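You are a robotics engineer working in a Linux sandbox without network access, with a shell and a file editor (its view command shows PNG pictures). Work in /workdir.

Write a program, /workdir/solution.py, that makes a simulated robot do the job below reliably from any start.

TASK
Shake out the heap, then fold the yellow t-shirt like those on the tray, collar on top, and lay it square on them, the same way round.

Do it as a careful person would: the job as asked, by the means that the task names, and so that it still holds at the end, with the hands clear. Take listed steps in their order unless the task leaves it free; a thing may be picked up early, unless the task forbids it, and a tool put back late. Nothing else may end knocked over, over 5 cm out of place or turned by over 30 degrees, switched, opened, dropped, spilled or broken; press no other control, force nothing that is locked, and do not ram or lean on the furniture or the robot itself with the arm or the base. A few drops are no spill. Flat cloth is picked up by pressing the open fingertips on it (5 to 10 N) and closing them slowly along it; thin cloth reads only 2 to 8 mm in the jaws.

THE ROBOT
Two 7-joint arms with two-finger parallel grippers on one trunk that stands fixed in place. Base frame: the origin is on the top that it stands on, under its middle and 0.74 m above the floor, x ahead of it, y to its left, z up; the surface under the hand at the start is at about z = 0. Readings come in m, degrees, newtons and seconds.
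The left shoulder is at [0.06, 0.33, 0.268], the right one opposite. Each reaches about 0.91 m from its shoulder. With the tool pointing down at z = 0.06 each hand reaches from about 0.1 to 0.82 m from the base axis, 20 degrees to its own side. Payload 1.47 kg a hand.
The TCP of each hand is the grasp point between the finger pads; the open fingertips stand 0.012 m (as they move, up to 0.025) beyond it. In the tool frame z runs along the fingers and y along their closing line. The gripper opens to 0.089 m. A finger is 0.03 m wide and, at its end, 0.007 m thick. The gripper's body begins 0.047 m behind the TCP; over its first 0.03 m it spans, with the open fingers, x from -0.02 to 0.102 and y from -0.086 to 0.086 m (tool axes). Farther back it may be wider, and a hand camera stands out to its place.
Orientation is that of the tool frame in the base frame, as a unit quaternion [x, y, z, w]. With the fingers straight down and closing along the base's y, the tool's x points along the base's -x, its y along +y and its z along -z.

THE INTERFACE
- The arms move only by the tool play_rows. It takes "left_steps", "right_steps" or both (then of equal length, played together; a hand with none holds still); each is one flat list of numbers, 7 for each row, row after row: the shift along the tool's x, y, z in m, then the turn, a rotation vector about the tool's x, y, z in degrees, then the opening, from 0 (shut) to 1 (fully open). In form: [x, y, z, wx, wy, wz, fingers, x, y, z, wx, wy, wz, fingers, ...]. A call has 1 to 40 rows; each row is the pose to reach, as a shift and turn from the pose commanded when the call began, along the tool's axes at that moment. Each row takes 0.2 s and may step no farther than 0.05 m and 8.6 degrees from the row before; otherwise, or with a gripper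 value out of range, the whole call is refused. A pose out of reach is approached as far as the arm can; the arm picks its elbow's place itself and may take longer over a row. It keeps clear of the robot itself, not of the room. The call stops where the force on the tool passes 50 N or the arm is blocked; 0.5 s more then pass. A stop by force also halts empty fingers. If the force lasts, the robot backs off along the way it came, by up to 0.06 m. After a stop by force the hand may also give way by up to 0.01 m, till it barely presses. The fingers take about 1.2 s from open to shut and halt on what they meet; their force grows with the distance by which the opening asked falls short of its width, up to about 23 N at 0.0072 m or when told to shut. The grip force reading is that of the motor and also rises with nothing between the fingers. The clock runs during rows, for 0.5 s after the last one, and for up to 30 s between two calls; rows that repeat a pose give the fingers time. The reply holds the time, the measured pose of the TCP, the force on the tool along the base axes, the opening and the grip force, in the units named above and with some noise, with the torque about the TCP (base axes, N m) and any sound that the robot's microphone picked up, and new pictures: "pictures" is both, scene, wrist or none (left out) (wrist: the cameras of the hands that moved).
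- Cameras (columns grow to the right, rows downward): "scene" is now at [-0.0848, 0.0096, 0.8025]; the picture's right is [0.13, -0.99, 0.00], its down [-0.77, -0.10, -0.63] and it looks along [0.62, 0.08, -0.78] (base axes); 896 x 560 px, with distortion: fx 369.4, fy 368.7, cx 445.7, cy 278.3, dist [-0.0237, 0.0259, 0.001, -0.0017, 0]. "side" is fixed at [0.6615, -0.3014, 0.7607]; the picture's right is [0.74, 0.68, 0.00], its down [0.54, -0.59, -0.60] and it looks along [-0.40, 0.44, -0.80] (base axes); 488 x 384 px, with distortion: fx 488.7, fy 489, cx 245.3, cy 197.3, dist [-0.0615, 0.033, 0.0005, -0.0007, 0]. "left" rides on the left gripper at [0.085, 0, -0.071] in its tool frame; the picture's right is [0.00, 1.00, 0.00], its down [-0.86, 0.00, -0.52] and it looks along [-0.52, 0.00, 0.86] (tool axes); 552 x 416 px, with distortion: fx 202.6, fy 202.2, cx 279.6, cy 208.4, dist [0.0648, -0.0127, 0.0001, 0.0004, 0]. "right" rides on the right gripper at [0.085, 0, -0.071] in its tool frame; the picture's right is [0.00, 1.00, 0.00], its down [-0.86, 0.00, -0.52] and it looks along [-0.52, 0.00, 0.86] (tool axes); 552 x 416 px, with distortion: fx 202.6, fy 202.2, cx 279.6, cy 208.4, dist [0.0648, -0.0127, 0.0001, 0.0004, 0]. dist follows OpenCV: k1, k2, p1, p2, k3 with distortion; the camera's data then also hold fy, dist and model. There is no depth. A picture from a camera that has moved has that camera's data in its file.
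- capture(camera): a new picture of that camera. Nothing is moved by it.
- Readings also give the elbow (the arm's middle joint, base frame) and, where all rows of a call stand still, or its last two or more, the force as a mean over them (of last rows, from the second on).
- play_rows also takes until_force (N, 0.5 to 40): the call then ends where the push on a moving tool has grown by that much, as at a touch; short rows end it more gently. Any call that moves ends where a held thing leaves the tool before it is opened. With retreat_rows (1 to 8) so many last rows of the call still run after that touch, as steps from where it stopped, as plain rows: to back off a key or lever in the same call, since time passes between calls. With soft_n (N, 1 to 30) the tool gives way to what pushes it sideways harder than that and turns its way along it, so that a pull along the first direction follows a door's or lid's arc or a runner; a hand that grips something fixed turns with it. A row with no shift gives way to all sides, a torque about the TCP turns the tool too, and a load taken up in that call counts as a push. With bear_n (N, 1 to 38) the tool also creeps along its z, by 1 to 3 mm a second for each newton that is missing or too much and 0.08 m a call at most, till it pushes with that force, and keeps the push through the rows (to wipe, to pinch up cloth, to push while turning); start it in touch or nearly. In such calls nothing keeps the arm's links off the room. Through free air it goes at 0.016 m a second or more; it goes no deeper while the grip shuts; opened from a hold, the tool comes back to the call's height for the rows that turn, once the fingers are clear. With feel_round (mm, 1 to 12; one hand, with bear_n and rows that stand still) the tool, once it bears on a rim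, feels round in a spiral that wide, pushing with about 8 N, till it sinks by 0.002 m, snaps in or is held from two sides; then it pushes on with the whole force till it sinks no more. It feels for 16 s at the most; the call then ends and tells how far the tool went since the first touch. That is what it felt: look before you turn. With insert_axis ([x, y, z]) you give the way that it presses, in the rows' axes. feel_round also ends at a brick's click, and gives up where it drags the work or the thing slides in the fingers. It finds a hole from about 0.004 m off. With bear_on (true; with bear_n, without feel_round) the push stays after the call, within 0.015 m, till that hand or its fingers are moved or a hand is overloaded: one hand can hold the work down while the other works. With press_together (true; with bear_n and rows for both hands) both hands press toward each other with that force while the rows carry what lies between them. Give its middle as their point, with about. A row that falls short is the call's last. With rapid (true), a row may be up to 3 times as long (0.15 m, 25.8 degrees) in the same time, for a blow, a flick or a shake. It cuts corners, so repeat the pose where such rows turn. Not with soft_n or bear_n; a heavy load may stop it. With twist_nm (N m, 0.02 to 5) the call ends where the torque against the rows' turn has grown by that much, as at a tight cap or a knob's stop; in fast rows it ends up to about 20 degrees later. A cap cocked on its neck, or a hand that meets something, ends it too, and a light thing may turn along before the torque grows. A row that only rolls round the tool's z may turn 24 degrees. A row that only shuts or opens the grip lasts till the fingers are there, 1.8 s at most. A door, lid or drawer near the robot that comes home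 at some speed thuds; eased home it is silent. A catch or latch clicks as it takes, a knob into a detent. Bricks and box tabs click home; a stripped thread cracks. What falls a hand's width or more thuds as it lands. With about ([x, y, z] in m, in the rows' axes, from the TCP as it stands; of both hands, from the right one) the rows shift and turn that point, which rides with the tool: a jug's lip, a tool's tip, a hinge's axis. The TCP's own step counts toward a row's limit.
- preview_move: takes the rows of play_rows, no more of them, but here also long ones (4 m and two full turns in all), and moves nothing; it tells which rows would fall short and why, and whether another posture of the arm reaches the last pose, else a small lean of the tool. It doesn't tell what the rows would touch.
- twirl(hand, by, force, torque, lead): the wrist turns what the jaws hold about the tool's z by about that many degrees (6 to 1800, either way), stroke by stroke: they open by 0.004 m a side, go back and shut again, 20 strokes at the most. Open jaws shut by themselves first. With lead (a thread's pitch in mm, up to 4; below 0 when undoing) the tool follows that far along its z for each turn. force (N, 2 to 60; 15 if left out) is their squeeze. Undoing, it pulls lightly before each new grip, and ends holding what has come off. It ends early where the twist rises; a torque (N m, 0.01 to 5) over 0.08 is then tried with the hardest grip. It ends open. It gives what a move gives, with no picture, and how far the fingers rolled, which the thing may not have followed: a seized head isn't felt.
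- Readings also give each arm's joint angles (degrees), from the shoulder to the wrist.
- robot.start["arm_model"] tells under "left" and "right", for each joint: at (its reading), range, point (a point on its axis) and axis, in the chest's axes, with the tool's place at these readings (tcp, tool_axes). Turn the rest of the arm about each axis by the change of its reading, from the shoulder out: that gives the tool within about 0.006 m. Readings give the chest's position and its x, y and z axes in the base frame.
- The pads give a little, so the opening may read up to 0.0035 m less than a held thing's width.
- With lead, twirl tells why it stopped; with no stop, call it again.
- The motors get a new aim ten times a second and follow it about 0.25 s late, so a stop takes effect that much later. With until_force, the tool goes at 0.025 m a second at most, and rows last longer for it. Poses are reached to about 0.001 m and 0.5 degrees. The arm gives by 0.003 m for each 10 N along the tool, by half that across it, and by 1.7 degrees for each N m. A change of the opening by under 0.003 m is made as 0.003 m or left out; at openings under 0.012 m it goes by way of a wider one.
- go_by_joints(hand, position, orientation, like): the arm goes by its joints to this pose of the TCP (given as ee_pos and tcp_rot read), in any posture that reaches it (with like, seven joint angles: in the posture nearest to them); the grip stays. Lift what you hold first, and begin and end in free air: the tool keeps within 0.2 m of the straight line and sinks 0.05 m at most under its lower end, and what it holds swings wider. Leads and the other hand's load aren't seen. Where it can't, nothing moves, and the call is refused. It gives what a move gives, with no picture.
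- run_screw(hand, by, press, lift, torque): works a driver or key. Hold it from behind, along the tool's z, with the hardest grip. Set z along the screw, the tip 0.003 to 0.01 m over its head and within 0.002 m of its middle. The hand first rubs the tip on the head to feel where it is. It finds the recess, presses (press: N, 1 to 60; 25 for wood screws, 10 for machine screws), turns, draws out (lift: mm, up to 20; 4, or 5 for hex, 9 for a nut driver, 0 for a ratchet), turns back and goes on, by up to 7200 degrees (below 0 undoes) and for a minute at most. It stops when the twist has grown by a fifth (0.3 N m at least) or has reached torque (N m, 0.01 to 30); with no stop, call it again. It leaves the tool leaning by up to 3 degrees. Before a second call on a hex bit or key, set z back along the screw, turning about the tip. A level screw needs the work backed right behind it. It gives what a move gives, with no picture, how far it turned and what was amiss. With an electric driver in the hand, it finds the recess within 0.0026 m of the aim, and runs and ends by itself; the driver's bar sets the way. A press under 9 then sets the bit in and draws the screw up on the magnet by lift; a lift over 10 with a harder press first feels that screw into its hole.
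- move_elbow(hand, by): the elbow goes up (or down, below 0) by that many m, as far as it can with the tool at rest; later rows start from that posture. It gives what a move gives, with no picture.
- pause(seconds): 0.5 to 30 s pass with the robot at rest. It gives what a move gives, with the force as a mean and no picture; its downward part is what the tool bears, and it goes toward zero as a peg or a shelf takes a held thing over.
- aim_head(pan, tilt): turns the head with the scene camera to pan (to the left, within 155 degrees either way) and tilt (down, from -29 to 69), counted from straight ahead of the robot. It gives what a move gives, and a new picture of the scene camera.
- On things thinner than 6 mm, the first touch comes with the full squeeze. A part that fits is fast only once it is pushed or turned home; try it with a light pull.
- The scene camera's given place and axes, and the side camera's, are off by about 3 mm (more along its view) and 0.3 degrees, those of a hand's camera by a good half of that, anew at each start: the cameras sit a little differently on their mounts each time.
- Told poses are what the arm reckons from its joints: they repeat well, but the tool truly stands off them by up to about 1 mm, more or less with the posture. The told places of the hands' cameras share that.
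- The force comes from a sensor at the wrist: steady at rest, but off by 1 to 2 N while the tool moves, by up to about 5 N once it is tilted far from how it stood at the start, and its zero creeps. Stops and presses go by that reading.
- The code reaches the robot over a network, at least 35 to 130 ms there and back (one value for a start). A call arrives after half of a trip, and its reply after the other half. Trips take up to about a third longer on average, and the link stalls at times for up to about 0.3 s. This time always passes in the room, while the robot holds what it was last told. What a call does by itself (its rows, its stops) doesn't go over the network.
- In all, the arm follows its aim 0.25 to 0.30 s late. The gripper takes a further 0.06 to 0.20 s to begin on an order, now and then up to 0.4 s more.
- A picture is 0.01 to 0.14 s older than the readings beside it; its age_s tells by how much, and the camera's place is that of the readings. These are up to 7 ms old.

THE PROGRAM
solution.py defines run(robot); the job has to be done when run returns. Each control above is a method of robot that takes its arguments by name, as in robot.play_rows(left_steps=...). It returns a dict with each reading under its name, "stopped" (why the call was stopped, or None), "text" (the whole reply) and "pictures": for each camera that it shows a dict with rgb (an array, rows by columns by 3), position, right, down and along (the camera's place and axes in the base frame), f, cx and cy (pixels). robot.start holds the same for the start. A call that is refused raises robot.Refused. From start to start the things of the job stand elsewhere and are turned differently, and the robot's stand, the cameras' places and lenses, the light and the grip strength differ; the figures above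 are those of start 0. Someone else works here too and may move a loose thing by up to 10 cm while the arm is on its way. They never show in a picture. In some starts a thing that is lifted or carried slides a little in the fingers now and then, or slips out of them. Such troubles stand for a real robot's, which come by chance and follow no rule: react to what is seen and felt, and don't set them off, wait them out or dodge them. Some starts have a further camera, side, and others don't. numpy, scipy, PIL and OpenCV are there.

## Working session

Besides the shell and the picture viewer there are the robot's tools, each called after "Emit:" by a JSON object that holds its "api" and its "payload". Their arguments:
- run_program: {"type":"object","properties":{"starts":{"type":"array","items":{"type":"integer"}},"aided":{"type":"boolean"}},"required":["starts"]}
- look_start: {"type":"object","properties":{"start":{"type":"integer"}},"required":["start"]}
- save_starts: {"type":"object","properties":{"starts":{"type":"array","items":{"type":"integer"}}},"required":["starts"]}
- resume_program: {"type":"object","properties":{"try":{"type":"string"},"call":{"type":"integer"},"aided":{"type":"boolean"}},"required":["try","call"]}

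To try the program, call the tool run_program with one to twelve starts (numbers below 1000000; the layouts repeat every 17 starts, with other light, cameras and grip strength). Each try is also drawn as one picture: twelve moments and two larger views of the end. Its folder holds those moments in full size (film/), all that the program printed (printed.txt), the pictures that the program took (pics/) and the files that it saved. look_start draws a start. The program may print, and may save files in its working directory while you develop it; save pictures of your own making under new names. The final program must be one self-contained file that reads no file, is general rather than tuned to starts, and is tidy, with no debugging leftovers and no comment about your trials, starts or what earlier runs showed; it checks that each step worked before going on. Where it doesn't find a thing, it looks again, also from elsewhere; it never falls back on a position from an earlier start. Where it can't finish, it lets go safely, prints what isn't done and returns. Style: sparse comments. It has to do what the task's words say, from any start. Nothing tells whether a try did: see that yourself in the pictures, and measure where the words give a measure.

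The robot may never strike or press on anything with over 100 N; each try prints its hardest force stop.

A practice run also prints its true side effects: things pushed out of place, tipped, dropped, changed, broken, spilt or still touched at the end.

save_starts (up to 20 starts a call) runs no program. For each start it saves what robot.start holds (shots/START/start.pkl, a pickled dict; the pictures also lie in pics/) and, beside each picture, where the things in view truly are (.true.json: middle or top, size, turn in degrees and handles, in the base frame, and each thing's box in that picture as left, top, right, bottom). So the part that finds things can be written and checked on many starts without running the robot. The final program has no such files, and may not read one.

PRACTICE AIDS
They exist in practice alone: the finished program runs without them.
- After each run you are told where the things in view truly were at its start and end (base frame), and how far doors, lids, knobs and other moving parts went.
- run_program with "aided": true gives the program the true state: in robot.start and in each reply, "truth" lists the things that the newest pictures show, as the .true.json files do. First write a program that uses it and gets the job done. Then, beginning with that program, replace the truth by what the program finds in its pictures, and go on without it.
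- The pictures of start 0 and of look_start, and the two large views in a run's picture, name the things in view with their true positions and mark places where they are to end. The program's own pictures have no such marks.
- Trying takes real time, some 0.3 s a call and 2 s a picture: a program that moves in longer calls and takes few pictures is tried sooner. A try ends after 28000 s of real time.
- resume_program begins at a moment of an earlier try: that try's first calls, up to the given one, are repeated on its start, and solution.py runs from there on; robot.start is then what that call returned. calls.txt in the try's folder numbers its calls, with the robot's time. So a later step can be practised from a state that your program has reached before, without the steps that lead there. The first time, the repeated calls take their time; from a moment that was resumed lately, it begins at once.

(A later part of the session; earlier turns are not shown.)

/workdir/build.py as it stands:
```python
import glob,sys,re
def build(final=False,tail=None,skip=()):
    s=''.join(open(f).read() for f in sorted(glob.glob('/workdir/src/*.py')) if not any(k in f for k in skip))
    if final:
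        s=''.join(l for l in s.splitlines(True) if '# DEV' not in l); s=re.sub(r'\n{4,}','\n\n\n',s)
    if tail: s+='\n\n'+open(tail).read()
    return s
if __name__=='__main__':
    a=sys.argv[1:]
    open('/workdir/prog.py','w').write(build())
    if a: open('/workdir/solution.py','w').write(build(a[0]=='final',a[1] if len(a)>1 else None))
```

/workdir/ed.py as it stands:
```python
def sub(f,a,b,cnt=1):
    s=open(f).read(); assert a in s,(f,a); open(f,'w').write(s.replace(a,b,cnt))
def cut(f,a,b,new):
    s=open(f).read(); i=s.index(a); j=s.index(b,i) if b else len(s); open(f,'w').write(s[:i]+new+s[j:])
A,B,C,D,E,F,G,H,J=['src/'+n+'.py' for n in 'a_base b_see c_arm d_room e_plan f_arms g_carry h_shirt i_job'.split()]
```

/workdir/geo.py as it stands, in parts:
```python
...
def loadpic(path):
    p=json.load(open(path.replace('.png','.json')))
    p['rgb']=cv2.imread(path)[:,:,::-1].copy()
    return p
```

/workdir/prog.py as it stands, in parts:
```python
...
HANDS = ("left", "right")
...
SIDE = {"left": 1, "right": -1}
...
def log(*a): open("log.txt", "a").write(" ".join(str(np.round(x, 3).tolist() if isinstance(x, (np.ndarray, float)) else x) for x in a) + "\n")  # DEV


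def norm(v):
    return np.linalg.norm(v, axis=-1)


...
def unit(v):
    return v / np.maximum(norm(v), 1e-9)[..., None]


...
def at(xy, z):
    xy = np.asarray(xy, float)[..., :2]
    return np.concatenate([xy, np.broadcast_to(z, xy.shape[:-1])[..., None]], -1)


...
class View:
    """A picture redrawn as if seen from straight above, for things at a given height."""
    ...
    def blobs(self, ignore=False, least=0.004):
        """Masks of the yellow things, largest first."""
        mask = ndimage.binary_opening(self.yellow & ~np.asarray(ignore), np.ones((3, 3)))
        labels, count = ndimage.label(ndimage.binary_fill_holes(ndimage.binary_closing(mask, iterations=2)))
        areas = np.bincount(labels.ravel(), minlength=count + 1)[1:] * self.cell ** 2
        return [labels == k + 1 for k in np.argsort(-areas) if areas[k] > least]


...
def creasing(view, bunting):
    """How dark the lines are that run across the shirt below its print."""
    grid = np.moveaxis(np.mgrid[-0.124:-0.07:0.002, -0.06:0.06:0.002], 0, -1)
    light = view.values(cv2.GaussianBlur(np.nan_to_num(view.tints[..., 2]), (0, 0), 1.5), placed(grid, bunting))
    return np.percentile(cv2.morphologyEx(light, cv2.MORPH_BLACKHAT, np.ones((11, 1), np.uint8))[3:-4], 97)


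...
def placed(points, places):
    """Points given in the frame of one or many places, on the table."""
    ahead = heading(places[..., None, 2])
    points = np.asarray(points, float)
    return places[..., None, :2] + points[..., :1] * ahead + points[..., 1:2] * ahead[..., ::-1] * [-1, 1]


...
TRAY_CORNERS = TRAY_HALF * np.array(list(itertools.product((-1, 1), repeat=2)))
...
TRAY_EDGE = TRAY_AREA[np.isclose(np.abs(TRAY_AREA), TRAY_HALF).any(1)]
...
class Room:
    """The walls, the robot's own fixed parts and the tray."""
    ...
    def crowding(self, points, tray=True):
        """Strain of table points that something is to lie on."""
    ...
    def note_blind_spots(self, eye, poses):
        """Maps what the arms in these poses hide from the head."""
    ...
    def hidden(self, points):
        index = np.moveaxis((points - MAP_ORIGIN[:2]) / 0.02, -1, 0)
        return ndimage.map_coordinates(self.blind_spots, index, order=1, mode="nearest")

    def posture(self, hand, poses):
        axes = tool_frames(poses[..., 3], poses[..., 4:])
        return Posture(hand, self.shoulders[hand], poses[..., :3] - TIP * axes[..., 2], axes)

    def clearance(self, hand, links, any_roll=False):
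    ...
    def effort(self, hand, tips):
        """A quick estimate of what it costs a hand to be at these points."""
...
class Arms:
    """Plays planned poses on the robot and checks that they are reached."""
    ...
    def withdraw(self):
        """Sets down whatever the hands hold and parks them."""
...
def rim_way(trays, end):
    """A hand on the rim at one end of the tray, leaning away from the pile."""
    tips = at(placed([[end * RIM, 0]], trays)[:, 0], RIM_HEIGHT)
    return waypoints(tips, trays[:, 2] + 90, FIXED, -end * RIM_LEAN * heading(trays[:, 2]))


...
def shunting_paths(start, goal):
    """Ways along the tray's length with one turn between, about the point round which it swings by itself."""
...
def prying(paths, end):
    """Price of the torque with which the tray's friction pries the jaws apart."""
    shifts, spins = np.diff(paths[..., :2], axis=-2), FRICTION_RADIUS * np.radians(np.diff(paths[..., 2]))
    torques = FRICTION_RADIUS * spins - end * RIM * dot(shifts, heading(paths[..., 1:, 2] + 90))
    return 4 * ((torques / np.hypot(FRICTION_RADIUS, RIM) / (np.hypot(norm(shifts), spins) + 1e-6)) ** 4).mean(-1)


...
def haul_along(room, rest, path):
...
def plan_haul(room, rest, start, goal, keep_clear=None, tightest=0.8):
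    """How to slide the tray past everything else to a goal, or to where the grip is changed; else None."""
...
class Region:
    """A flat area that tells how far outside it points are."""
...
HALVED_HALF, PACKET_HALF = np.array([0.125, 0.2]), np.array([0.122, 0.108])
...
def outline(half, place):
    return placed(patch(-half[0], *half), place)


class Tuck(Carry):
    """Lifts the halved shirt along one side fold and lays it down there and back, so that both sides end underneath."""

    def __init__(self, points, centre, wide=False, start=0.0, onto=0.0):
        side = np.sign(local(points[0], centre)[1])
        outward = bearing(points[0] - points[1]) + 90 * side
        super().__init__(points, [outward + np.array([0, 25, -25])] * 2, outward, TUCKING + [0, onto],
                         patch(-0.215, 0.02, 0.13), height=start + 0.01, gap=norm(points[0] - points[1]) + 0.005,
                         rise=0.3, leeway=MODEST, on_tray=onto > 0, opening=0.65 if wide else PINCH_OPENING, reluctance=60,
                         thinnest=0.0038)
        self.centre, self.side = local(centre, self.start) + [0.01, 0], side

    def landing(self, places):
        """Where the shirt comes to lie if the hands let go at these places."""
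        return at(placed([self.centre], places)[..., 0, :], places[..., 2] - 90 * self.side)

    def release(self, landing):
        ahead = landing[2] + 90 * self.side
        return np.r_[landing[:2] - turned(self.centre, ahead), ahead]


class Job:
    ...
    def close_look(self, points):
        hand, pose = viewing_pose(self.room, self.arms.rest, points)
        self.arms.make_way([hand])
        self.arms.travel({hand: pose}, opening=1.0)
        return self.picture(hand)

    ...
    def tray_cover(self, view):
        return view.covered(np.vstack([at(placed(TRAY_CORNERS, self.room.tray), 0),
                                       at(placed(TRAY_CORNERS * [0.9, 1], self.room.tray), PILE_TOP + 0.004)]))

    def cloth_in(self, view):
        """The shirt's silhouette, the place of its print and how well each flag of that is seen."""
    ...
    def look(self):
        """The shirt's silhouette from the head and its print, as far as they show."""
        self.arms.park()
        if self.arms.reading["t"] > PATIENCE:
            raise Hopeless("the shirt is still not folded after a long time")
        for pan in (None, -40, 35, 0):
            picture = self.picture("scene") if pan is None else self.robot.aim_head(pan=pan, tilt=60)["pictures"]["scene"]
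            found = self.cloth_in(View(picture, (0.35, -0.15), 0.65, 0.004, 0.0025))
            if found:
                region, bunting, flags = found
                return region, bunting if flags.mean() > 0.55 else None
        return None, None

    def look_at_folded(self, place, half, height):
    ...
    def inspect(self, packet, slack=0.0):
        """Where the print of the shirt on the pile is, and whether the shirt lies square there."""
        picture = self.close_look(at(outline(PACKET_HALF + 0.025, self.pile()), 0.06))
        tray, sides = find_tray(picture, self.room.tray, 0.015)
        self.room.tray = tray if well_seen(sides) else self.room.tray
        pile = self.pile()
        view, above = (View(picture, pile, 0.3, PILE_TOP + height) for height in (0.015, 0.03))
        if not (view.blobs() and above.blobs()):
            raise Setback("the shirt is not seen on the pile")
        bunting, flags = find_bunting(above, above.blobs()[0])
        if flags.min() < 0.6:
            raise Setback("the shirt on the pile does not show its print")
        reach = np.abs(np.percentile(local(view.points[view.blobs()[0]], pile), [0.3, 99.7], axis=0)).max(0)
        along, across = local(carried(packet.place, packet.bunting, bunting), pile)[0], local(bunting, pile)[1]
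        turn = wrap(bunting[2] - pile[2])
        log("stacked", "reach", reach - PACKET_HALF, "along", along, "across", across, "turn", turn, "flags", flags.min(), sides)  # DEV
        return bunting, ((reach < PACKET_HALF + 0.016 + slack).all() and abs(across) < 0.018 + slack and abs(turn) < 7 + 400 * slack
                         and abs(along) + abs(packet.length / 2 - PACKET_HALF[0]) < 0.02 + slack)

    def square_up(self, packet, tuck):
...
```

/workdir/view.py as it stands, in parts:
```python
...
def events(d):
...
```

View /workdir/pics/t.png

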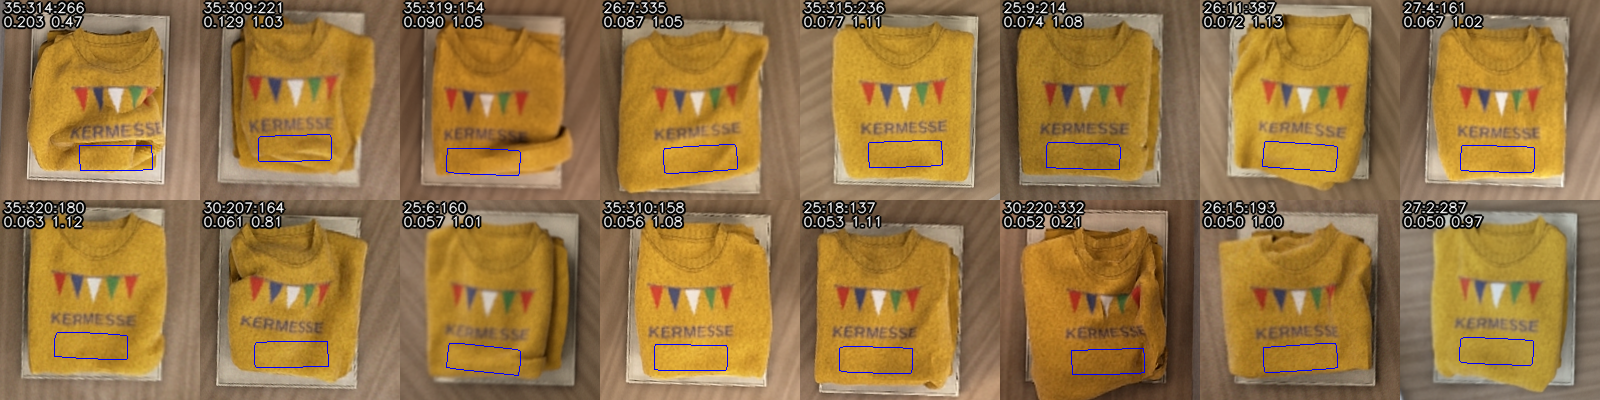

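```bash
cd /workdir && cat > e6.py <<'EOF'
from ed import *
sub(J,'''"flags", flags.min(), sides)  # DEV''','''"flags", flags.min(), "crease", float(creasing(above, bunting)))  # DEV''')
sub(J,'''                         and abs(along) + abs(packet.length / 2 - PACKET_HALF[0]) < 0.02 + slack)''','''                         and abs(along) + abs(packet.length / 2 - PACKET_HALF[0]) < 0.02 + slack
                         and creasing(above, bunting) < 0.105 + 10 * slack)''')
sub(J,"whether the shirt lies square there.","whether the shirt lies smooth and square there.")
sub(J,'''            found = self.cloth_in(View(picture, (0.35, -0.15), 0.65, 0.004, 0.0025))
            if found:
                region, bunting, flags = found
                return region, bunting if flags.mean() > 0.55 else None
        return None, None
''','''            view = table_view(picture)
            found = self.cloth_in(view)
            if found:
                region, bunting, flags = self.look_behind_arms(view, found[0]) or found
                return region, bunting if flags.mean() > 0.55 else None
        return None, None

    def look_behind_arms(self, view, region):
        """Completes the head's view by a hand's where the shirt runs into a blind spot."""
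        cut_off = region.outline[self.room.hidden(region.outline) > 0.5]
        log("  hidden", len(cut_off) * view.cell)  # DEV
        if len(cut_off) * view.cell < 0.05:
            return None
        spot = cut_off.mean(0) + 0.07 * unit(cut_off.mean(0) - region.centre)
        try:
            close = table_view(self.close_look(at(outline(np.array([0.14, 0.14]), np.r_[spot, 0]), 0)))
        except Setback:
            self.arms.withdraw()
            return None
        view.yellow |= close.yellow & ~self.tray_cover(close) & (self.room.hidden(view.points) > 0) & (norm(view.points - spot) < 0.25)
        return self.cloth_in(view)
''')
sub(J,"class Tuck(Carry):",'''def table_view(picture):
    return View(picture, (0.35, -0.15), 0.65, 0.004, 0.0025)


class Tuck(Carry):''')
EOF
python3 e6.py; python3 build.py; cat view.py; cat > t_hid.py <<'EOF'
import sys,glob,re,numpy as np,pickle
from prog import *
import prog
prog.log=lambda *a:None
from geo import loadpic
from view import events
for d in sorted(glob.glob('runs/035_*')):
    n=int(d.split('start')[1]); txt=open(d+'/log.txt').read()
    _,f,dep=map(float,re.search(r'^wall (\S+) (\S+) (\S+)',txt,re.M).groups())
    sh={h:np.array([0.06,SIDE[h]*0.33,0.268]) for h in HANDS}; room=Room(sh,f,dep)
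    class R: start={}
    arms=Arms(R,room); out=[]
    for e in events(d):
        if 'scene' in e['f'] and len(e['l'])>1 and e['l'][1].startswith('cloth'):
            p=loadpic(e['f']); p={x:np.array(v) if isinstance(v,list) else v for x,v in p.items()}
            if room.blind_spots is None: room.note_blind_spots(p['position'],arms.rest)
            v=table_view(p); c=np.array(eval(e['l'][1].split(' area')[0][6:]))
            m=min(v.blobs(),key=lambda m:norm(v.points[m].mean(0)-c)); r=Region(m,v.origin,v.cell)
            k=[l[5:].strip() for l in e['l'] if l.startswith('step')]
            out.append('%s:%.2f'%(k[0] if k else '-',(room.hidden(r.outline)>0.5).sum()*v.cell))
    print(n,n%17,' '.join(out))
EOF
python3 t_hid.py
```

```text
"""view.py RUN starts... : one row per start of the looks, with the grips"""
import sys,glob,re,ast,cv2,numpy as np,os
from geo import *
from prog import folded,along_outline,SHIRT
def events(d):
    pics=sorted(f for f in glob.glob(d+'/pics/*.png') if not os.path.basename(f).startswith('000'))
    calls=[l for l in open(d+'/calls.txt') if 'capture' in l or 'aim_head' in l]
    calls=calls[len(calls)-len(pics):]
    num={f:l.split()[0] for f,l in zip(pics,calls)}
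    pics=[f for f,l in zip(pics,calls) if 'capture' in l]
    ev=[];k=0
    for l in open(d+'/log.txt'):
        if l.startswith('  picture'):
            if k<len(pics): ev.append({'f':pics[k],'l':[l],'n':num[pics[k]]})
            k+=1
        elif ev: ev[-1]['l'].append(l)
    return ev
def tile(e,S=300,half=0.36):
    L=e['l']; g=lambda k:[l for l in L if l.startswith(k)]
    c=ast.literal_eval(re.search(r'\[.*?\]',g('cloth')[-1]).group()); res=2*half/S
    o=ortho(loadpic(e['f']),c[0]-half,c[0]+half,c[1]-half,c[1]+half,res,0.005)[:S,:S,::-1].copy()
    px=lambda p:np.c_[(c[1]+half-np.atleast_2d(p)[:,1])/res,(c[0]+half-np.atleast_2d(p)[:,0])/res].round().astype(np.int32)
    t='a'+g('cloth')[-1].split('area ')[1][:4]
    for l in g('fit'):
        m=re.match(r'fit (\[.*?\]) ([\d.]+)',l)
        if m:
            t+=' e'+m.group(2)[:4]
            if float(m.group(2))<1: cv2.polylines(o,[px(folded(along_outline(SHIRT,200),np.array(eval(m.group(1)))))],1,(255,120,0),1)
    for l in g('carry')[:1]:
        m=re.match(r'carry (\(.*?\)) from (\[\[.*?\]\]) to (\[.*?\]) travel (\S+)',l); p=np.array(eval(m.group(2))); pl=eval(m.group(3)); t+=' L'+m.group(4)[1:]
        for h,q in zip(eval(m.group(1)),p): cv2.circle(o,px(q)[0],4,(255,0,0) if h=='left' else (0,0,255),-1)
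        a=np.array(pl[:2]); cv2.arrowedLine(o,px(a-0.08*np.array([np.cos(np.radians(pl[2])),np.sin(np.radians(pl[2]))]))[0],px(a)[0],(0,130,0),1,tipLength=0.3)
    cv2.putText(o,e['n']+' '+t,(2,14),0,0.48,(0,0,0),3,cv2.LINE_AA); cv2.putText(o,e['n']+' '+t,(2,14),0,0.48,(255,255,255),1,cv2.LINE_AA)
    return o
if __name__=='__main__':
    rows=[]; N=int(os.environ.get('N',9)); A=int(os.environ.get('A',0)); S=min(300,1800//N)
    for n in sys.argv[2:]:
        ev=events(f'runs/{sys.argv[1]}_start{n}'); T=[]
        for i,e in enumerate(ev):
            if any(l.startswith('cloth') for l in e['l']):
                o=tile(e,S); rest=[l for x in ev[i:] for l in x['l']]; nxt=[j for j,l in enumerate(rest) if l.startswith('cloth')]+[len(rest)]*2
                sb=[l for l in rest[:nxt[1]] if l.startswith('setback')]
                cv2.putText(o,str(n)+' '+(sb[0][8:45].strip() if sb else ''),(2,S-5),0,0.42,(0,0,255),1,cv2.LINE_AA); T.append(o)
        T=T[A:] if A>=0 else T[-N:]
        while T:
            r=T[:N]; T=T[N:] if os.environ.get('W') else []
            rows.append(np.hstack(r+[np.zeros((S,S,3),np.uint8)]*(N-len(r))))
    cv2.imwrite('pics/t.png',np.vstack(rows))
307 1 -:0.00 heap:0.00 tip:0.00 ends:0.00 side:0.00 side:0.00 waist:0.00 -:0.00 heap:0.00 heap:0.00 tip:0.00 tip:0.00 ends:0.00 ends:0.00 tip:0.00 ends:0.00
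308 2 -:0.00 heap:0.00 tip:0.00 ends:0.00 tip:0.00 ends:0.00 side:0.00 side:0.00 ends:0.00 side:0.16 waist:0.00
309 3 -:0.00 heap:0.00 tip:0.00 ends:0.00 side:0.00 waist:0.00
310 4 -:0.00 heap:0.00 tip:0.00 ends:0.00 side:0.00 side:0.00 waist:0.00
311 5 -:0.00 heap:0.00 tip:0.00 ends:0.00 side:0.00 waist:0.00
314 8 -:0.00 heap:0.00 tip:0.00 ends:0.00 tip:0.14 ends:0.00 ends:0.23 ends:0.26 tip:0.33 tip:0.02 ends:0.00 side:0.25 waist:0.00
315 9 -:0.00 heap:0.00 tip:0.00 ends:0.00 ends:0.00 tip:0.00 ends:0.00 side:0.00 waist:0.00
317 11 -:0.00 heap:0.00 tip:0.00 ends:0.00 side:0.00 side:0.00 waist:0.00
318 12 -:0.00 heap:0.00 tip:0.00 ends:0.00 ends:0.00 tip:0.00 ends:0.00 side:0.00 side:0.06 side:0.00 waist:0.00 -:0.00 tip:0.00 ends:0.00 side:0.00 waist:0.01
319 13 -:0.00 heap:0.00 tip:0.00 ends:0.00 side:0.00 waist:0.00 -:0.00 heap:0.00 tip:0.00 ends:0.00 side:0.00 waist:0.00 -:0.00 tip:0.00 ends:0.00 ends:0.00
320 14 -:0.00 heap:0.00 tip:0.00 ends:0.00 side:0.00 waist:0.02
322 16 -:0.00 heap:0.00 tip:0.00 ends:0.00 tip:0.15 ends:0.00 ends:0.25 tip:0.32 tip:0.00 ends:0.00 tip:0.21 ends:0.00 tip:0.00 ends:0.00 tip:0.29 -:0.00 tip:0.00
```

```bash
cd /workdir && sed -i 's/if len(cut_off) \* view.cell < 0.05:/if len(cut_off) * view.cell < 0.08:/' src/i_job.py && python3 build.py && (W=0.005 OMP_NUM_THREADS=1 OPENBLAS_NUM_THREADS=1 python3 t_mock.py "range(0,17,2)" > m1.txt 2>&1 & W=0.005 OMP_NUM_THREADS=1 OPENBLAS_NUM_THREADS=1 python3 t_mock.py "range(1,17,2)" > m2.txt 2>&1; wait); cat m1.txt m2.txt | cut -c1-220
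```

```text
0 tray [ 0.49 -0.51 47.  ] r:0.50/0.3 r:0.60/0.6 rl:0.36/1.4 lr:0.35f/3.8 lr:0.39f/2.1 rl:0.14/0.3 lr:0.06/-0.3 lr:0.06/1.9 | r+1:0.06 r+1:0.01 sim 282 cpu 22
2 tray [ 0.36 -0.42 31.71] r:0.50/0.2 r:0.60/0.5 rl:0.36/1.2 rl:0.39f/1.4 rl:0.14/0.7 rl:0.06/0.9 rl:0.06/1.8 | r+1:0.42 r+1:1.56 r+1:0.00 sim 282 cpu 18
4 tray [ 0.  -0.6  0. ] r:0.50/0.2 l:0.60/0.4 lr:0.36/2.7 lr:0.36/3.3 rl:0.39f/2.5 rl:0.39f/2.2 rl:0.14/1.6 rl:0.06/1.1 rl:0.06/1.8 | r+1:0.97 r+1:1.00 sim 346 cpu 45
6 tray [ 0.35 -0.41 33.5 ] r:0.50/0.2 r:0.60/0.4 rl:0.36/1.0 lr:0.39/2.1 lr:0.14/0.7 lr:0.06/-0.3 lr:0.06/1.5 | r+1:0.43 r+1:0.06 r+1:0.00 sim 275 cpu 17
8 tray [ 0.  -0.6  0. ] l:0.50/0.3 l:0.60/0.8 rl:0.24/8.9 lr:0.24/9.4 rl:0.35/4.1 lr:0.14/2.6 rl:0.06/6.7 rl:0.06/2.8 | r+1:0.83 r+1:0.92 sim 380 cpu 61
10 tray [ 0.34 -0.4  34.5 ] r:0.50/0.3 r:0.60/0.3 rl:0.36/1.2 lr:0.39f/1.3 lr:0.14/0.7 lr:0.06/-0.1 lr:0.06/1.6 | r+1:0.43 r+1:0.05 r+1:0.00 sim 276 cpu 17
12 tray [ 0.42 -0.48 50.  ] r:0.50/0.2 r:0.60/0.5 rl:0.36/1.6 rl:0.36/2.2 rl:0.39/2.6 rl:0.14/0.8 rl:0.06/1.2 rl:0.06/1.8 | r+1:0.44 r+1:2.02 r+1:1.85 sim 299 cpu 28
14 tray [ 0.43 -0.53 60.  ] r:0.50/0.3 r:0.60/0.5 rl:0.36/1.9 lr:0.35f/3.1 lr:0.14/0.9 lr:0.06/-0.3 lr:0.06/1.4 | r+1:0.01 r+1:0.01 sim 242 cpu 18
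16 tray [ 0.  -0.6  0. ] l:0.50/0.3 r:0.60/0.7 rl:0.24/9.2 rl:0.24/9.8 lr:0.31/6.4 lr:0.14/2.4 lr:0.06/6.4 lr:0.06/2.9 | r-1:0.02 r-1:0.02 sim 369 cpu 61
1 tray [ 0.14 -0.54  2.  ] r:0.50/0.1 l:0.60/0.4 rl:0.36/0.7 lr:0.36/1.4 lr:0.35/2.2 lr:0.14/0.3 lr:0.06/-1.1 lr:0.06/1.1 | r+1:0.03 r+1:0.00 sim 275 cpu 18
3 tray [ 0.38 -0.43 37.5 ] r:0.50/0.2 r:0.60/0.4 rl:0.36/0.8 rl:0.39f/1.1 rl:0.14/0.6 rl:0.06/1.0 rl:0.06/1.7 | r+1:0.43 r+1:1.34 r+1:0.01 sim 278 cpu 17
5 tray [  0.1   -0.61 -22.  ] l:0.50/0.2 r:0.60/0.3 rl:0.24/6.2 rl:0.24/7.3 rl:0.39f/3.5 rl:0.35f/3.6 rl:0.14/3.0 rl:0.06/4.1 rl:0.06/3.1 | r+1:0.78 r+1:0.80 sim 362 cpu 57
7 tray [ 0.42 -0.48 50.  ] r:0.50/0.3 r:0.60/0.5 rl:0.36/0.8 lr:0.39f/0.9 lr:0.14/0.5 lr:0.06/-0.5 lr:0.06/1.6 | r+1:0.43 r+1:0.05 r+1:0.01 sim 259 cpu 14
9 tray [ 0.42 -0.48 50.  ] r:0.50/0.2 r:0.60/0.5 rl:0.36/1.3 lr:0.39f/1.6 lr:0.14/0.8 lr:0.06/-0.3 lr:0.06/1.4 | r+1:0.43 r+1:0.04 r+1:0.01 sim 264 cpu 17
11 tray [ 0.42 -0.48 50.  ] r:0.50/0.2 r:0.60/0.4 rl:0.36/1.1 rl:0.36/1.5 rl:0.39f/1.1 rl:0.14/0.6 rl:0.06/1.0 rl:0.06/1.5 | r+1:0.43 r+1:2.09 r+1:1.53 sim 299 cpu 18
13 tray [ 0.39 -0.52 46.  ] r:0.50/0.2 r:0.60/0.5 rl:0.36/1.2 lr:0.39f/1.9 lr:0.14/0.6 lr:0.06/-0.4 lr:0.06/1.6 | r+1:0.00 r+1:0.01 sim 248 cpu 16
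15 tray [ 0.41 -0.47 66.5 ] r:0.50/0.2 r:0.60/0.2 rl:0.36/0.9 lr:0.36/1.7 rl:0.39/2.1 rl:0.14/0.6 rl:0.06/0.9 rl:0.06/1.6 | r+1:0.60 r+1:1.64 r+1:1.24 sim 303 cpu 21
```

```bash
cd /workdir && cat > t_haul.py <<'EOF'
import sys,glob,re,numpy as np,cv2
import prog
from prog import *
prog.log=lambda *a:None
cases=[]
for d in sorted(glob.glob('runs/035_*')):
    txt=open(d+'/log.txt').read()
    _,f,dep=map(float,re.search(r'^wall (\S+) (\S+) (\S+)',txt,re.M).groups())
    seen=[]
    for m in re.finditer(r'^haul \S+ \S+ (\[.*?\]) (\[.*?\]) (\S+) (\S+)',txt,re.M):
        if m[2] not in seen and float(m[4])>0.9: cases.append((d[9:],f,dep,np.array(eval(m[1])),np.array(eval(m[2])),float(m[4])))
        seen.append(m[2])
R_={}
T=[]
for n,f,dep,a,b,pry in cases:
    sh={h:np.array([0.06,SIDE[h]*0.33,0.268]) for h in HANDS}
    room=R_.setdefault(round(f/20),Room(sh,f,dep)); room.front=room.depth-0.78; room.right_end=0.94
    class R: start={}
    arms=Arms(R,room); room.tray=a
    h=plan_haul(room,arms.rest,a,b)
    print(n,a,b,'was %.2f'%(pry*1.6),'now',h.end,'%.2f'%prying(h.path,h.end),len(h.path),'cost %.2f'%h.cost)
    P,C=shunting_paths(a,b)
    for p,c in zip(P,C):
        print('     c %.2f tight %.2f'%(c,room.crowding(placed(TRAY_EDGE,p),tray=False).max()),[('%.2f'%prying(p,e),'%.1f'%room.effort('right',rim_way(p,e)[:,:3]).max()) for e in(1,-1)],(lambda h:h and (h.end,round(h.cost,2)))(haul_along(room,arms.rest,p)))
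    im=np.full((330,330,3),255,np.uint8); px=lambda p:np.round(np.c_[(0.1-np.atleast_2d(p)[:,1])/0.003,(0.9-np.atleast_2d(p)[:,0])/0.003]).astype(np.int32)
    cv2.polylines(im,[px(room.depth*room.normal+np.outer([-2,2],room.rightward))],0,(0,0,0),2); cv2.circle(im,px(sh['right'][:2])[0],25,(150,150,150),-1)
    for k,q in enumerate(h.path): cv2.polylines(im,[px(placed(TRAY_CORNERS[[0,1,3,2]],q))],1,(0,200-25*k,25*k),1)
    cv2.polylines(im,[px(rim_way(h.path,h.end)[:,:2])],0,(255,0,0),2); T.append(im)
T+=[T[0]*0]*(-len(T)%5); cv2.imwrite('pics/t.png',np.vstack([np.hstack(T[i:i+5]) for i in range(0,len(T),5)]))
EOF
python3 t_haul.py
```

```text
start309 [ 0.505 -0.635 46.55 ] [  0.537  -0.206 -30.   ] was 1.82 now 1 1.82 9 cost 2.24
     c 0.25 tight 0.97 [('1.56', '0.1'), ('0.00', '0.0')] None
     c 0.27 tight 1.54 [('1.04', '0.1'), ('0.00', '0.0')] None
     c 0.40 tight 3.89 [('0.00', '0.2'), ('1.04', '0.0')] None
     c 0.46 tight 4.75 [('0.00', '1.0'), ('1.56', '0.0')] None
start315 [ 0.448 -0.515 15.224] [ 5.0300e-01 -2.2300e-01  2.8475e+02] was 2.03 now 1 1.43 9 cost 1.61
     c 0.12 tight 0.75 [('1.54', '0.0'), ('0.00', '0.1')] None
     c 0.13 tight 0.75 [('1.03', '0.0'), ('0.00', '0.1')] None
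     c 0.31 tight 2.15 [('0.00', '2.6'), ('1.03', '0.1')] None
     c 0.42 tight 3.01 [('0.00', '3.9'), ('1.54', '0.1')] None
start315 [ 5.04000e-01 -2.27000e-01  2.83897e+02] [ 0.448 -0.515 15.224] was 2.32 now 1 2.02 9 cost 2.20
     c 0.11 tight 0.75 [('1.54', '0.0'), ('0.00', '0.1')] None
     c 0.12 tight 0.75 [('1.03', '0.0'), ('0.00', '0.1')] None
     c 0.30 tight 2.09 [('0.00', '2.4'), ('1.03', '0.1')] None
     c 0.41 tight 2.94 [('0.00', '4.0'), ('1.54', '0.1')] None
start317 [ 0.509 -0.518 55.441] [  0.468  -0.256 -44.75 ] was 2.39 now 1 2.32 9 cost 2.40
     c 0.11 tight 0.00 [('1.52', '0.0'), ('0.00', '0.1')] (1, np.float64(1.59))
     c 0.12 tight 0.00 [('1.03', '0.0'), ('0.01', '0.1')] None
     c 0.30 tight 0.53 [('0.01', '0.3'), ('1.03', '0.1')] None
     c 0.41 tight 1.44 [('0.00', '1.6'), ('1.52', '0.1')] None
start317 [ 4.79000e-01 -2.56000e-01  3.16013e+02] [ 0.509 -0.518 55.441] was 2.42 now 1 2.38 9 cost 2.46
     c 0.11 tight 0.00 [('1.52', '0.0'), ('0.00', '0.1')] (1, np.float64(1.65))
     c 0.12 tight 0.00 [('1.03', '0.0'), ('0.01', '0.1')] None
     c 0.30 tight 0.48 [('0.01', '0.3'), ('1.03', '0.1')] None
     c 0.41 tight 1.38 [('0.00', '1.6'), ('1.52', '0.1')] None
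start318 [ 0.483 -0.518 39.517] [ 5.39e-01 -2.44e-01  2.85e+02] was 2.22 now 1 1.50 9 cost 1.73
     c 0.10 tight 0.00 [('1.50', '0.0'), ('0.00', '0.1')] (1, np.float64(1.63))
     c 0.10 tight 0.00 [('1.01', '0.0'), ('0.01', '0.1')] None
     c 0.28 tight 1.37 [('0.01', '1.3'), ('1.01', '0.0')] None
     c 0.40 tight 2.24 [('0.00', '3.1'), ('1.50', '0.0')] None
start318 [ 5.42000e-01 -2.47000e-01  2.84452e+02] [ 0.483 -0.518 39.517] was 2.24 now 1 2.24 9 cost 2.42
     c 0.10 tight 0.00 [('1.50', '0.0'), ('0.00', '0.1')] (1, np.float64(1.63))
     c 0.10 tight 0.00 [('1.01', '0.0'), ('0.01', '0.1')] None
     c 0.28 tight 1.37 [('0.01', '1.3'), ('1.01', '0.0')] None
     c 0.40 tight 2.24 [('0.00', '3.1'), ('1.50', '0.0')] None
start319 [ 0.505 -0.638 45.75 ] [  0.494  -0.258 -29.75 ] was 2.05 now 1 1.60 9 cost 2.02
     c 0.24 tight 1.22 [('1.56', '0.1'), ('0.00', '0.1')] None
     c 0.26 tight 1.83 [('1.04', '0.1'), ('0.00', '0.1')] None
     c 0.44 tight 4.13 [('0.00', '0.4'), ('1.04', '0.1')] None
     c 0.52 tight 4.97 [('0.00', '1.3'), ('1.56', '0.1')] None
start319 [ 4.86000e-01 -2.66000e-01  3.33582e+02] [ 0.505 -0.638 45.75 ] was 1.80 now 1 1.91 9 cost 2.33
     c 0.25 tight 1.23 [('1.56', '0.1'), ('0.00', '0.1')] None
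     c 0.27 tight 1.81 [('1.05', '0.1'), ('0.00', '0.1')] None
     c 0.45 tight 4.11 [('0.00', '0.3'), ('1.05', '0.1')] None
     c 0.55 tight 4.92 [('0.00', '0.4'), ('1.56', '0.1')] None
start320 [ 0.431 -0.536 60.233] [  0.502  -0.283 -44.75 ] was 2.18 now 1 1.51 9 cost 1.77
     c 0.10 tight 1.17 [('1.51', '0.0'), ('0.00', '0.1')] (1, np.float64(1.52))
     c 0.08 tight 1.17 [('1.02', '0.0'), ('0.01', '0.1')] (1, np.float64(1.03))
     c 0.26 tight 1.17 [('0.01', '0.0'), ('1.02', '0.1')] None
     c 0.38 tight 1.17 [('0.00', '0.1'), ('1.51', '0.1')] None
start320 [ 5.01000e-01 -2.89000e-01  3.15064e+02] [ 0.431 -0.536 60.233] was 1.85 now 1 1.02 9 cost 1.26
     c 0.10 tight 1.17 [('1.51', '0.0'), ('0.00', '0.1')] (1, np.float64(1.52))
     c 0.08 tight 1.17 [('1.02', '0.0'), ('0.01', '0.1')] (1, np.float64(1.03))
     c 0.26 tight 1.17 [('0.01', '0.0'), ('1.02', '0.1')] None
     c 0.38 tight 1.17 [('0.00', '0.0'), ('1.51', '0.1')] None
```

View /workdir/pics/t.png

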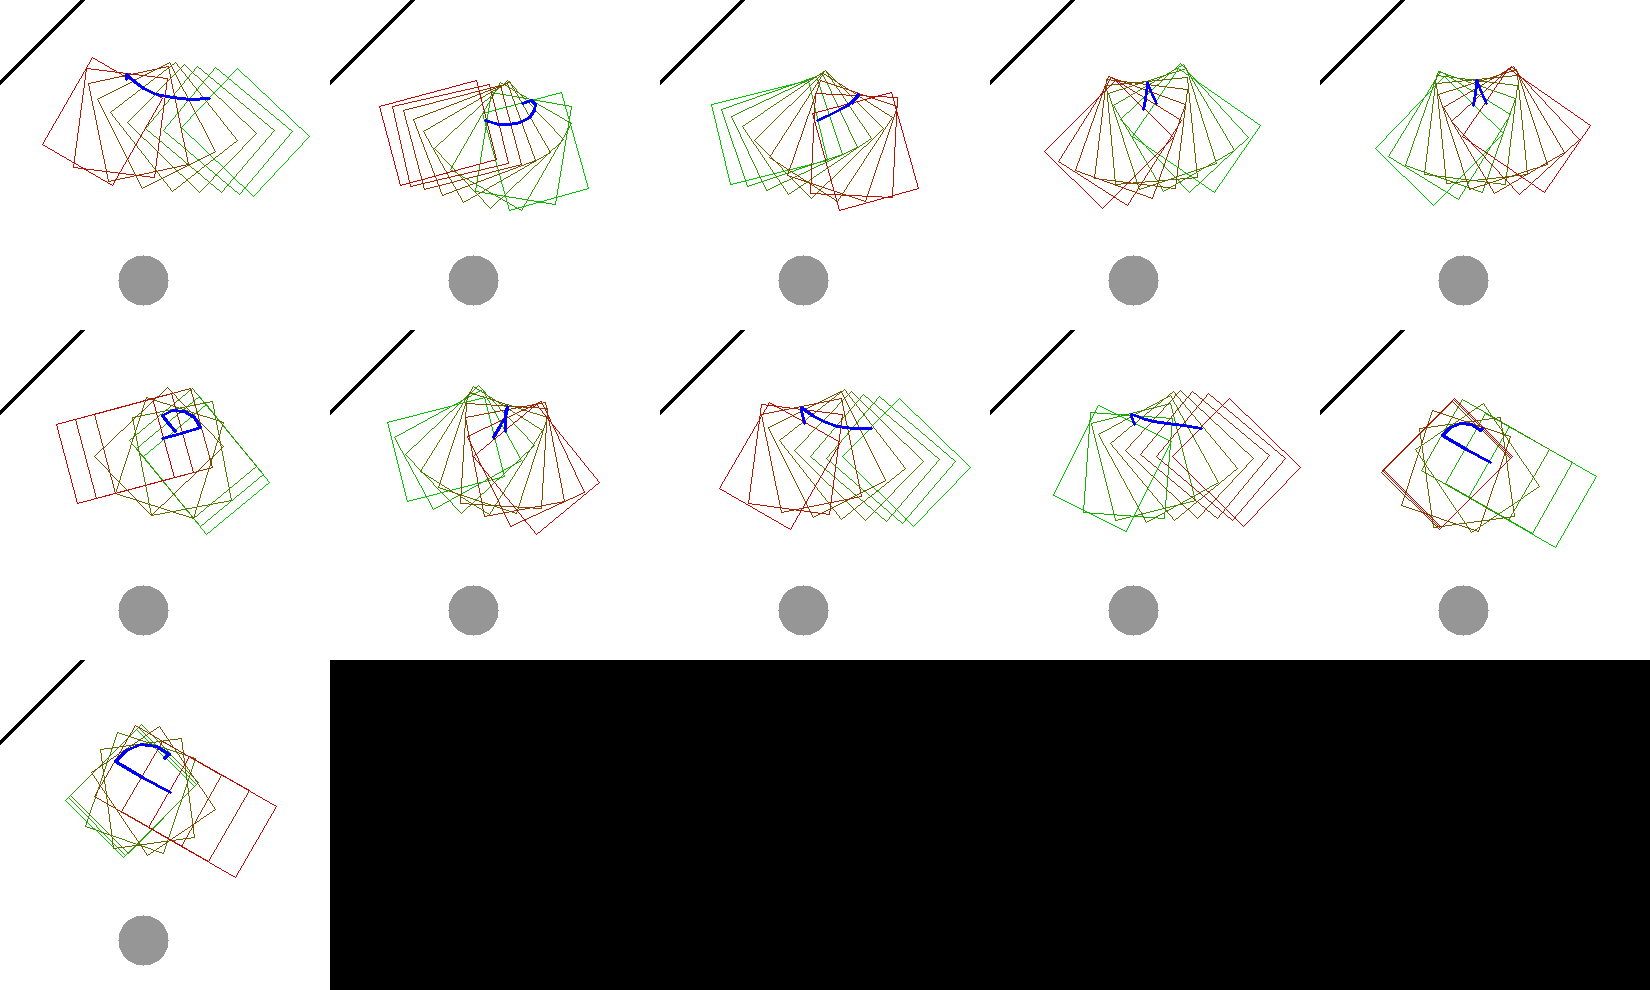

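```bash
cd /workdir && cat > t_haul2.py <<'EOF'
exec(open('t_haul.py').read().split('R_={}')[0])
np.set_printoptions(linewidth=200,suppress=True)
for n,f,dep,a,b,pry in cases[:8:1]:
    sh={h:np.array([0.06,SIDE[h]*0.33,0.268]) for h in HANDS}
    room=Room(sh,f,dep); room.front=room.depth-0.78; room.right_end=0.94
    P,C=shunting_paths(a,b); print(n)
    for p,e in((P[0],-1),(P[3],1)):
        w=rim_way(p,e); po=room.posture('right',w[:,:6])
        print('  end',e,'j6',po.joints[:,5].round(),'j5',po.joints[:,4].round(),'j7',po.joints[:,6].round())
        print('        clear',(room.clearance('right',po.links,True)*100).round(),'spare',(po.spare*100).round(),'rad',(po.radius*100).round())
EOF
python3 t_haul2.py
```

```text
start309
  end -1 j6 [47. 40. 37. 21.  8.  8. 21. 20. 22.] j5 [ 24.  29.  29.  36.  40. -40. -36. -44. -46.] j7 [ 149.  162.  179. -164. -139.  -41.  -15.    1.   16.]
        clear [ 8.  9.  9. 18. 17. 17. 17. 17. 17.] spare [17. 19. 16. 24. 29. 29. 24. 30. 34.] rad [48. 46. 49. 41. 36. 36. 41. 35. 31.]
  end 1 j6 [59. 88. 90. 92. 93. 94. 93. 92. 75.] j5 [-18. -13. -11.  -7.  -3.   1.   5.   7.   9.] j7 [-140. -134. -125. -112.  -99.  -87.  -74.  -68.  -63.]
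        clear [  9.  10.  -5.  -4.  -9. -16. -20.  -3.  14.] spare [ 10.  -2. -17. -22. -25. -26. -24.  -9.   4.] rad [55. 67. 82. 87. 90. 90. 89. 74. 60.]
start315
  end -1 j6 [20. 18. 17.  9.  9. 20. 35. 40. 46.] j5 [  53.   55.   55.  147. -126.  -50.  -32.  -28.  -23.] j7 [160. 163. 166. 113.  51.  16.  27.  35.  41.]
        clear [17. 18. 19. 11. 12. 17. 17. 16. 12.] spare [41. 40. 38. 36. 37. 37. 26. 25. 21.] rad [24. 25. 26. 29. 28. 28. 39. 40. 43.]
  end 1 j6 [66. 88. 93. 94. 94. 92. 90. 61. 47.] j5 [-9. -7. -6. -2.  3.  7. 11. 15. 22.] j7 [-112. -112. -110.  -96.  -82.  -68.  -53.  -50.  -42.]
        clear [ 10.   5.  -0.  -9. -14. -15. -11.   3.  18.] spare [ 10.   1.  -9. -12. -11.  -8.  -2.  11.  21.] rad [55. 64. 74. 76. 76. 73. 67. 54. 44.]
start315
  end -1 j6 [46. 40. 36. 21.  9.  9. 18. 19. 20.] j5 [ -23.  -28.  -32.  -50. -125.  147.   55.   55.   53.] j7 [ 41.  35.  27.  17.  50. 113. 165. 162. 160.]
        clear [12. 16. 17. 17. 12. 11. 19. 18. 17.] spare [21. 25. 26. 37. 37. 36. 39. 40. 41.] rad [44. 40. 39. 28. 28. 29. 26. 25. 24.]
  end 1 j6 [47. 61. 90. 92. 94. 94. 93. 87. 66.] j5 [23. 16. 11.  7.  3. -2. -6. -7. -9.] j7 [ -42.  -50.  -53.  -67.  -82.  -96. -110. -112. -112.]
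        clear [ 18.   3. -11. -15. -14.  -9.   0.   5.  10.] spare [ 21.  11.  -1.  -7. -11. -11.  -8.   1.  10.] rad [44. 54. 66. 72. 76. 76. 73. 64. 55.]
start317
  end -1 j6 [42. 40. 38. 21. 10. 10. 22. 24. 27.] j5 [  27.   29.   30.   49.  136. -124.  -47.  -45.  -42.] j7 [146. 149. 153. 165. 122.  49.  16.  23.  29.]
        clear [13. 13. 14. 19. 12. 13. 17. 17. 17.] spare [23. 23. 24. 36. 35. 36. 35. 36. 37.] rad [42. 41. 41. 29. 30. 29. 30. 28. 28.]
  end 1 j6 [55. 67. 90. 92. 94. 94. 92. 78. 59.] j5 [-18. -14. -11.  -7.  -2.   3.   8.   9.  12.] j7 [-135. -130. -129. -113.  -97.  -81.  -66.  -63.  -61.]
        clear [ 17.  11.   3.   4.   0.  -8. -11.   2.  15.] spare [ 14.   7.  -2.  -9. -12. -12.  -8.   3.  14.] rad [51. 58. 67. 74. 77. 77. 73. 62. 51.]
start317
  end -1 j6 [27. 24. 22. 10. 10. 20. 37. 39. 42.] j5 [ -42.  -45.  -47. -121.  138.   50.   31.   29.   27.] j7 [ 28.  22.  16.  47. 121. 166. 154. 150. 146.]
        clear [17. 17. 17. 14. 13. 19. 14. 14. 13.] spare [37. 36. 34. 36. 35. 36. 24. 24. 23.] rad [28. 29. 31. 29. 30. 29. 41. 41. 42.]
  end 1 j6 [61. 80. 92. 94. 94. 92. 90. 68. 55.] j5 [ 12.   9.   8.   3.  -2.  -7. -11. -14. -18.] j7 [ -61.  -63.  -66.  -81.  -97. -112. -128. -130. -135.]
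        clear [ 14.   2. -11.  -8.   0.   3.   2.  11.  17.] spare [ 13.   2.  -9. -13. -13.  -9.  -2.   6.  14.] rad [52. 62. 74. 77. 78. 74. 67. 58. 51.]
start318
  end -1 j6 [32. 31. 30. 11. 10. 20. 39. 42. 46.] j5 [  35.   37.   38.   78. -155.  -50.  -29.  -27.  -24.] j7 [151. 154. 158. 164.  73.  15.  29.  33.  37.]
        clear [21. 20. 20. 15. 11. 17. 17. 14. 12.] spare [30. 30. 30. 40. 35. 37. 23. 22. 20.] rad [35. 35. 35. 25. 30. 28. 42. 43. 45.]
  end 1 j6 [61. 75. 91. 93. 94. 92. 89. 63. 51.] j5 [-14. -11. -10.  -4.   1.   7.  12.  16.  21.] j7 [-126. -123. -121. -103.  -86.  -68.  -50.  -48.  -42.]
        clear [ 16.  13.   7.   0. -10. -13.  -9.   2.  14.] spare [ 12.   4.  -5. -11. -12.  -9.  -0.   9.  17.] rad [53. 61. 70. 76. 77. 73. 65. 56. 48.]
start318
  end -1 j6 [46. 43. 40. 20. 10. 11. 30. 31. 32.] j5 [ -24.  -26.  -29.  -50. -154.   78.   38.   37.   35.] j7 [ 37.  33.  29.  15.  72. 163. 158. 154. 151.]
        clear [12. 14. 17. 17. 11. 15. 20. 20. 21.] spare [20. 21. 23. 36. 35. 40. 30. 30. 30.] rad [45. 43. 42. 29. 30. 25. 35. 35. 35.]
  end 1 j6 [51. 63. 89. 92. 94. 93. 91. 75. 61.] j5 [ 21.  16.  12.   7.   1.  -4. -10. -11. -14.] j7 [ -42.  -47.  -49.  -68.  -85. -103. -121. -123. -126.]
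        clear [ 14.   2.  -9. -13. -10.   0.   7.  13.  16.] spare [ 16.   9.  -0.  -8. -12. -11.  -5.   4.  12.] rad [48. 56. 65. 73. 77. 76. 70. 61. 53.]
start319
  end -1 j6 [47. 41. 37. 22.  9.  9. 15. 15. 19.] j5 [ 24.  28.  29.  39.  60. -81. -44. -55. -54.] j7 [ 150.  160.  172. -174. -164.  -11.  -14.    5.   19.]
        clear [ 8.  9.  9. 18. 17. 18. 17. 17. 17.] spare [17. 19. 17. 26. 30. 29. 29. 35. 40.] rad [48. 46. 48. 39. 35. 36. 36. 30. 25.]
  end 1 j6 [60. 88. 90. 92. 93. 94. 93. 93. 68.] j5 [-18. -13. -11.  -7.  -3.   1.   5.   6.   8.] j7 [-139. -134. -125. -112. -100.  -87.  -74.  -71.  -68.]
        clear [  9.   9.  -4.  -3. -10. -16. -21.  -3.  14.] spare [ 10.  -2. -17. -22. -25. -26. -24.  -8.   9.] rad [55. 67. 82. 87. 90. 91. 89. 72. 56.]
```

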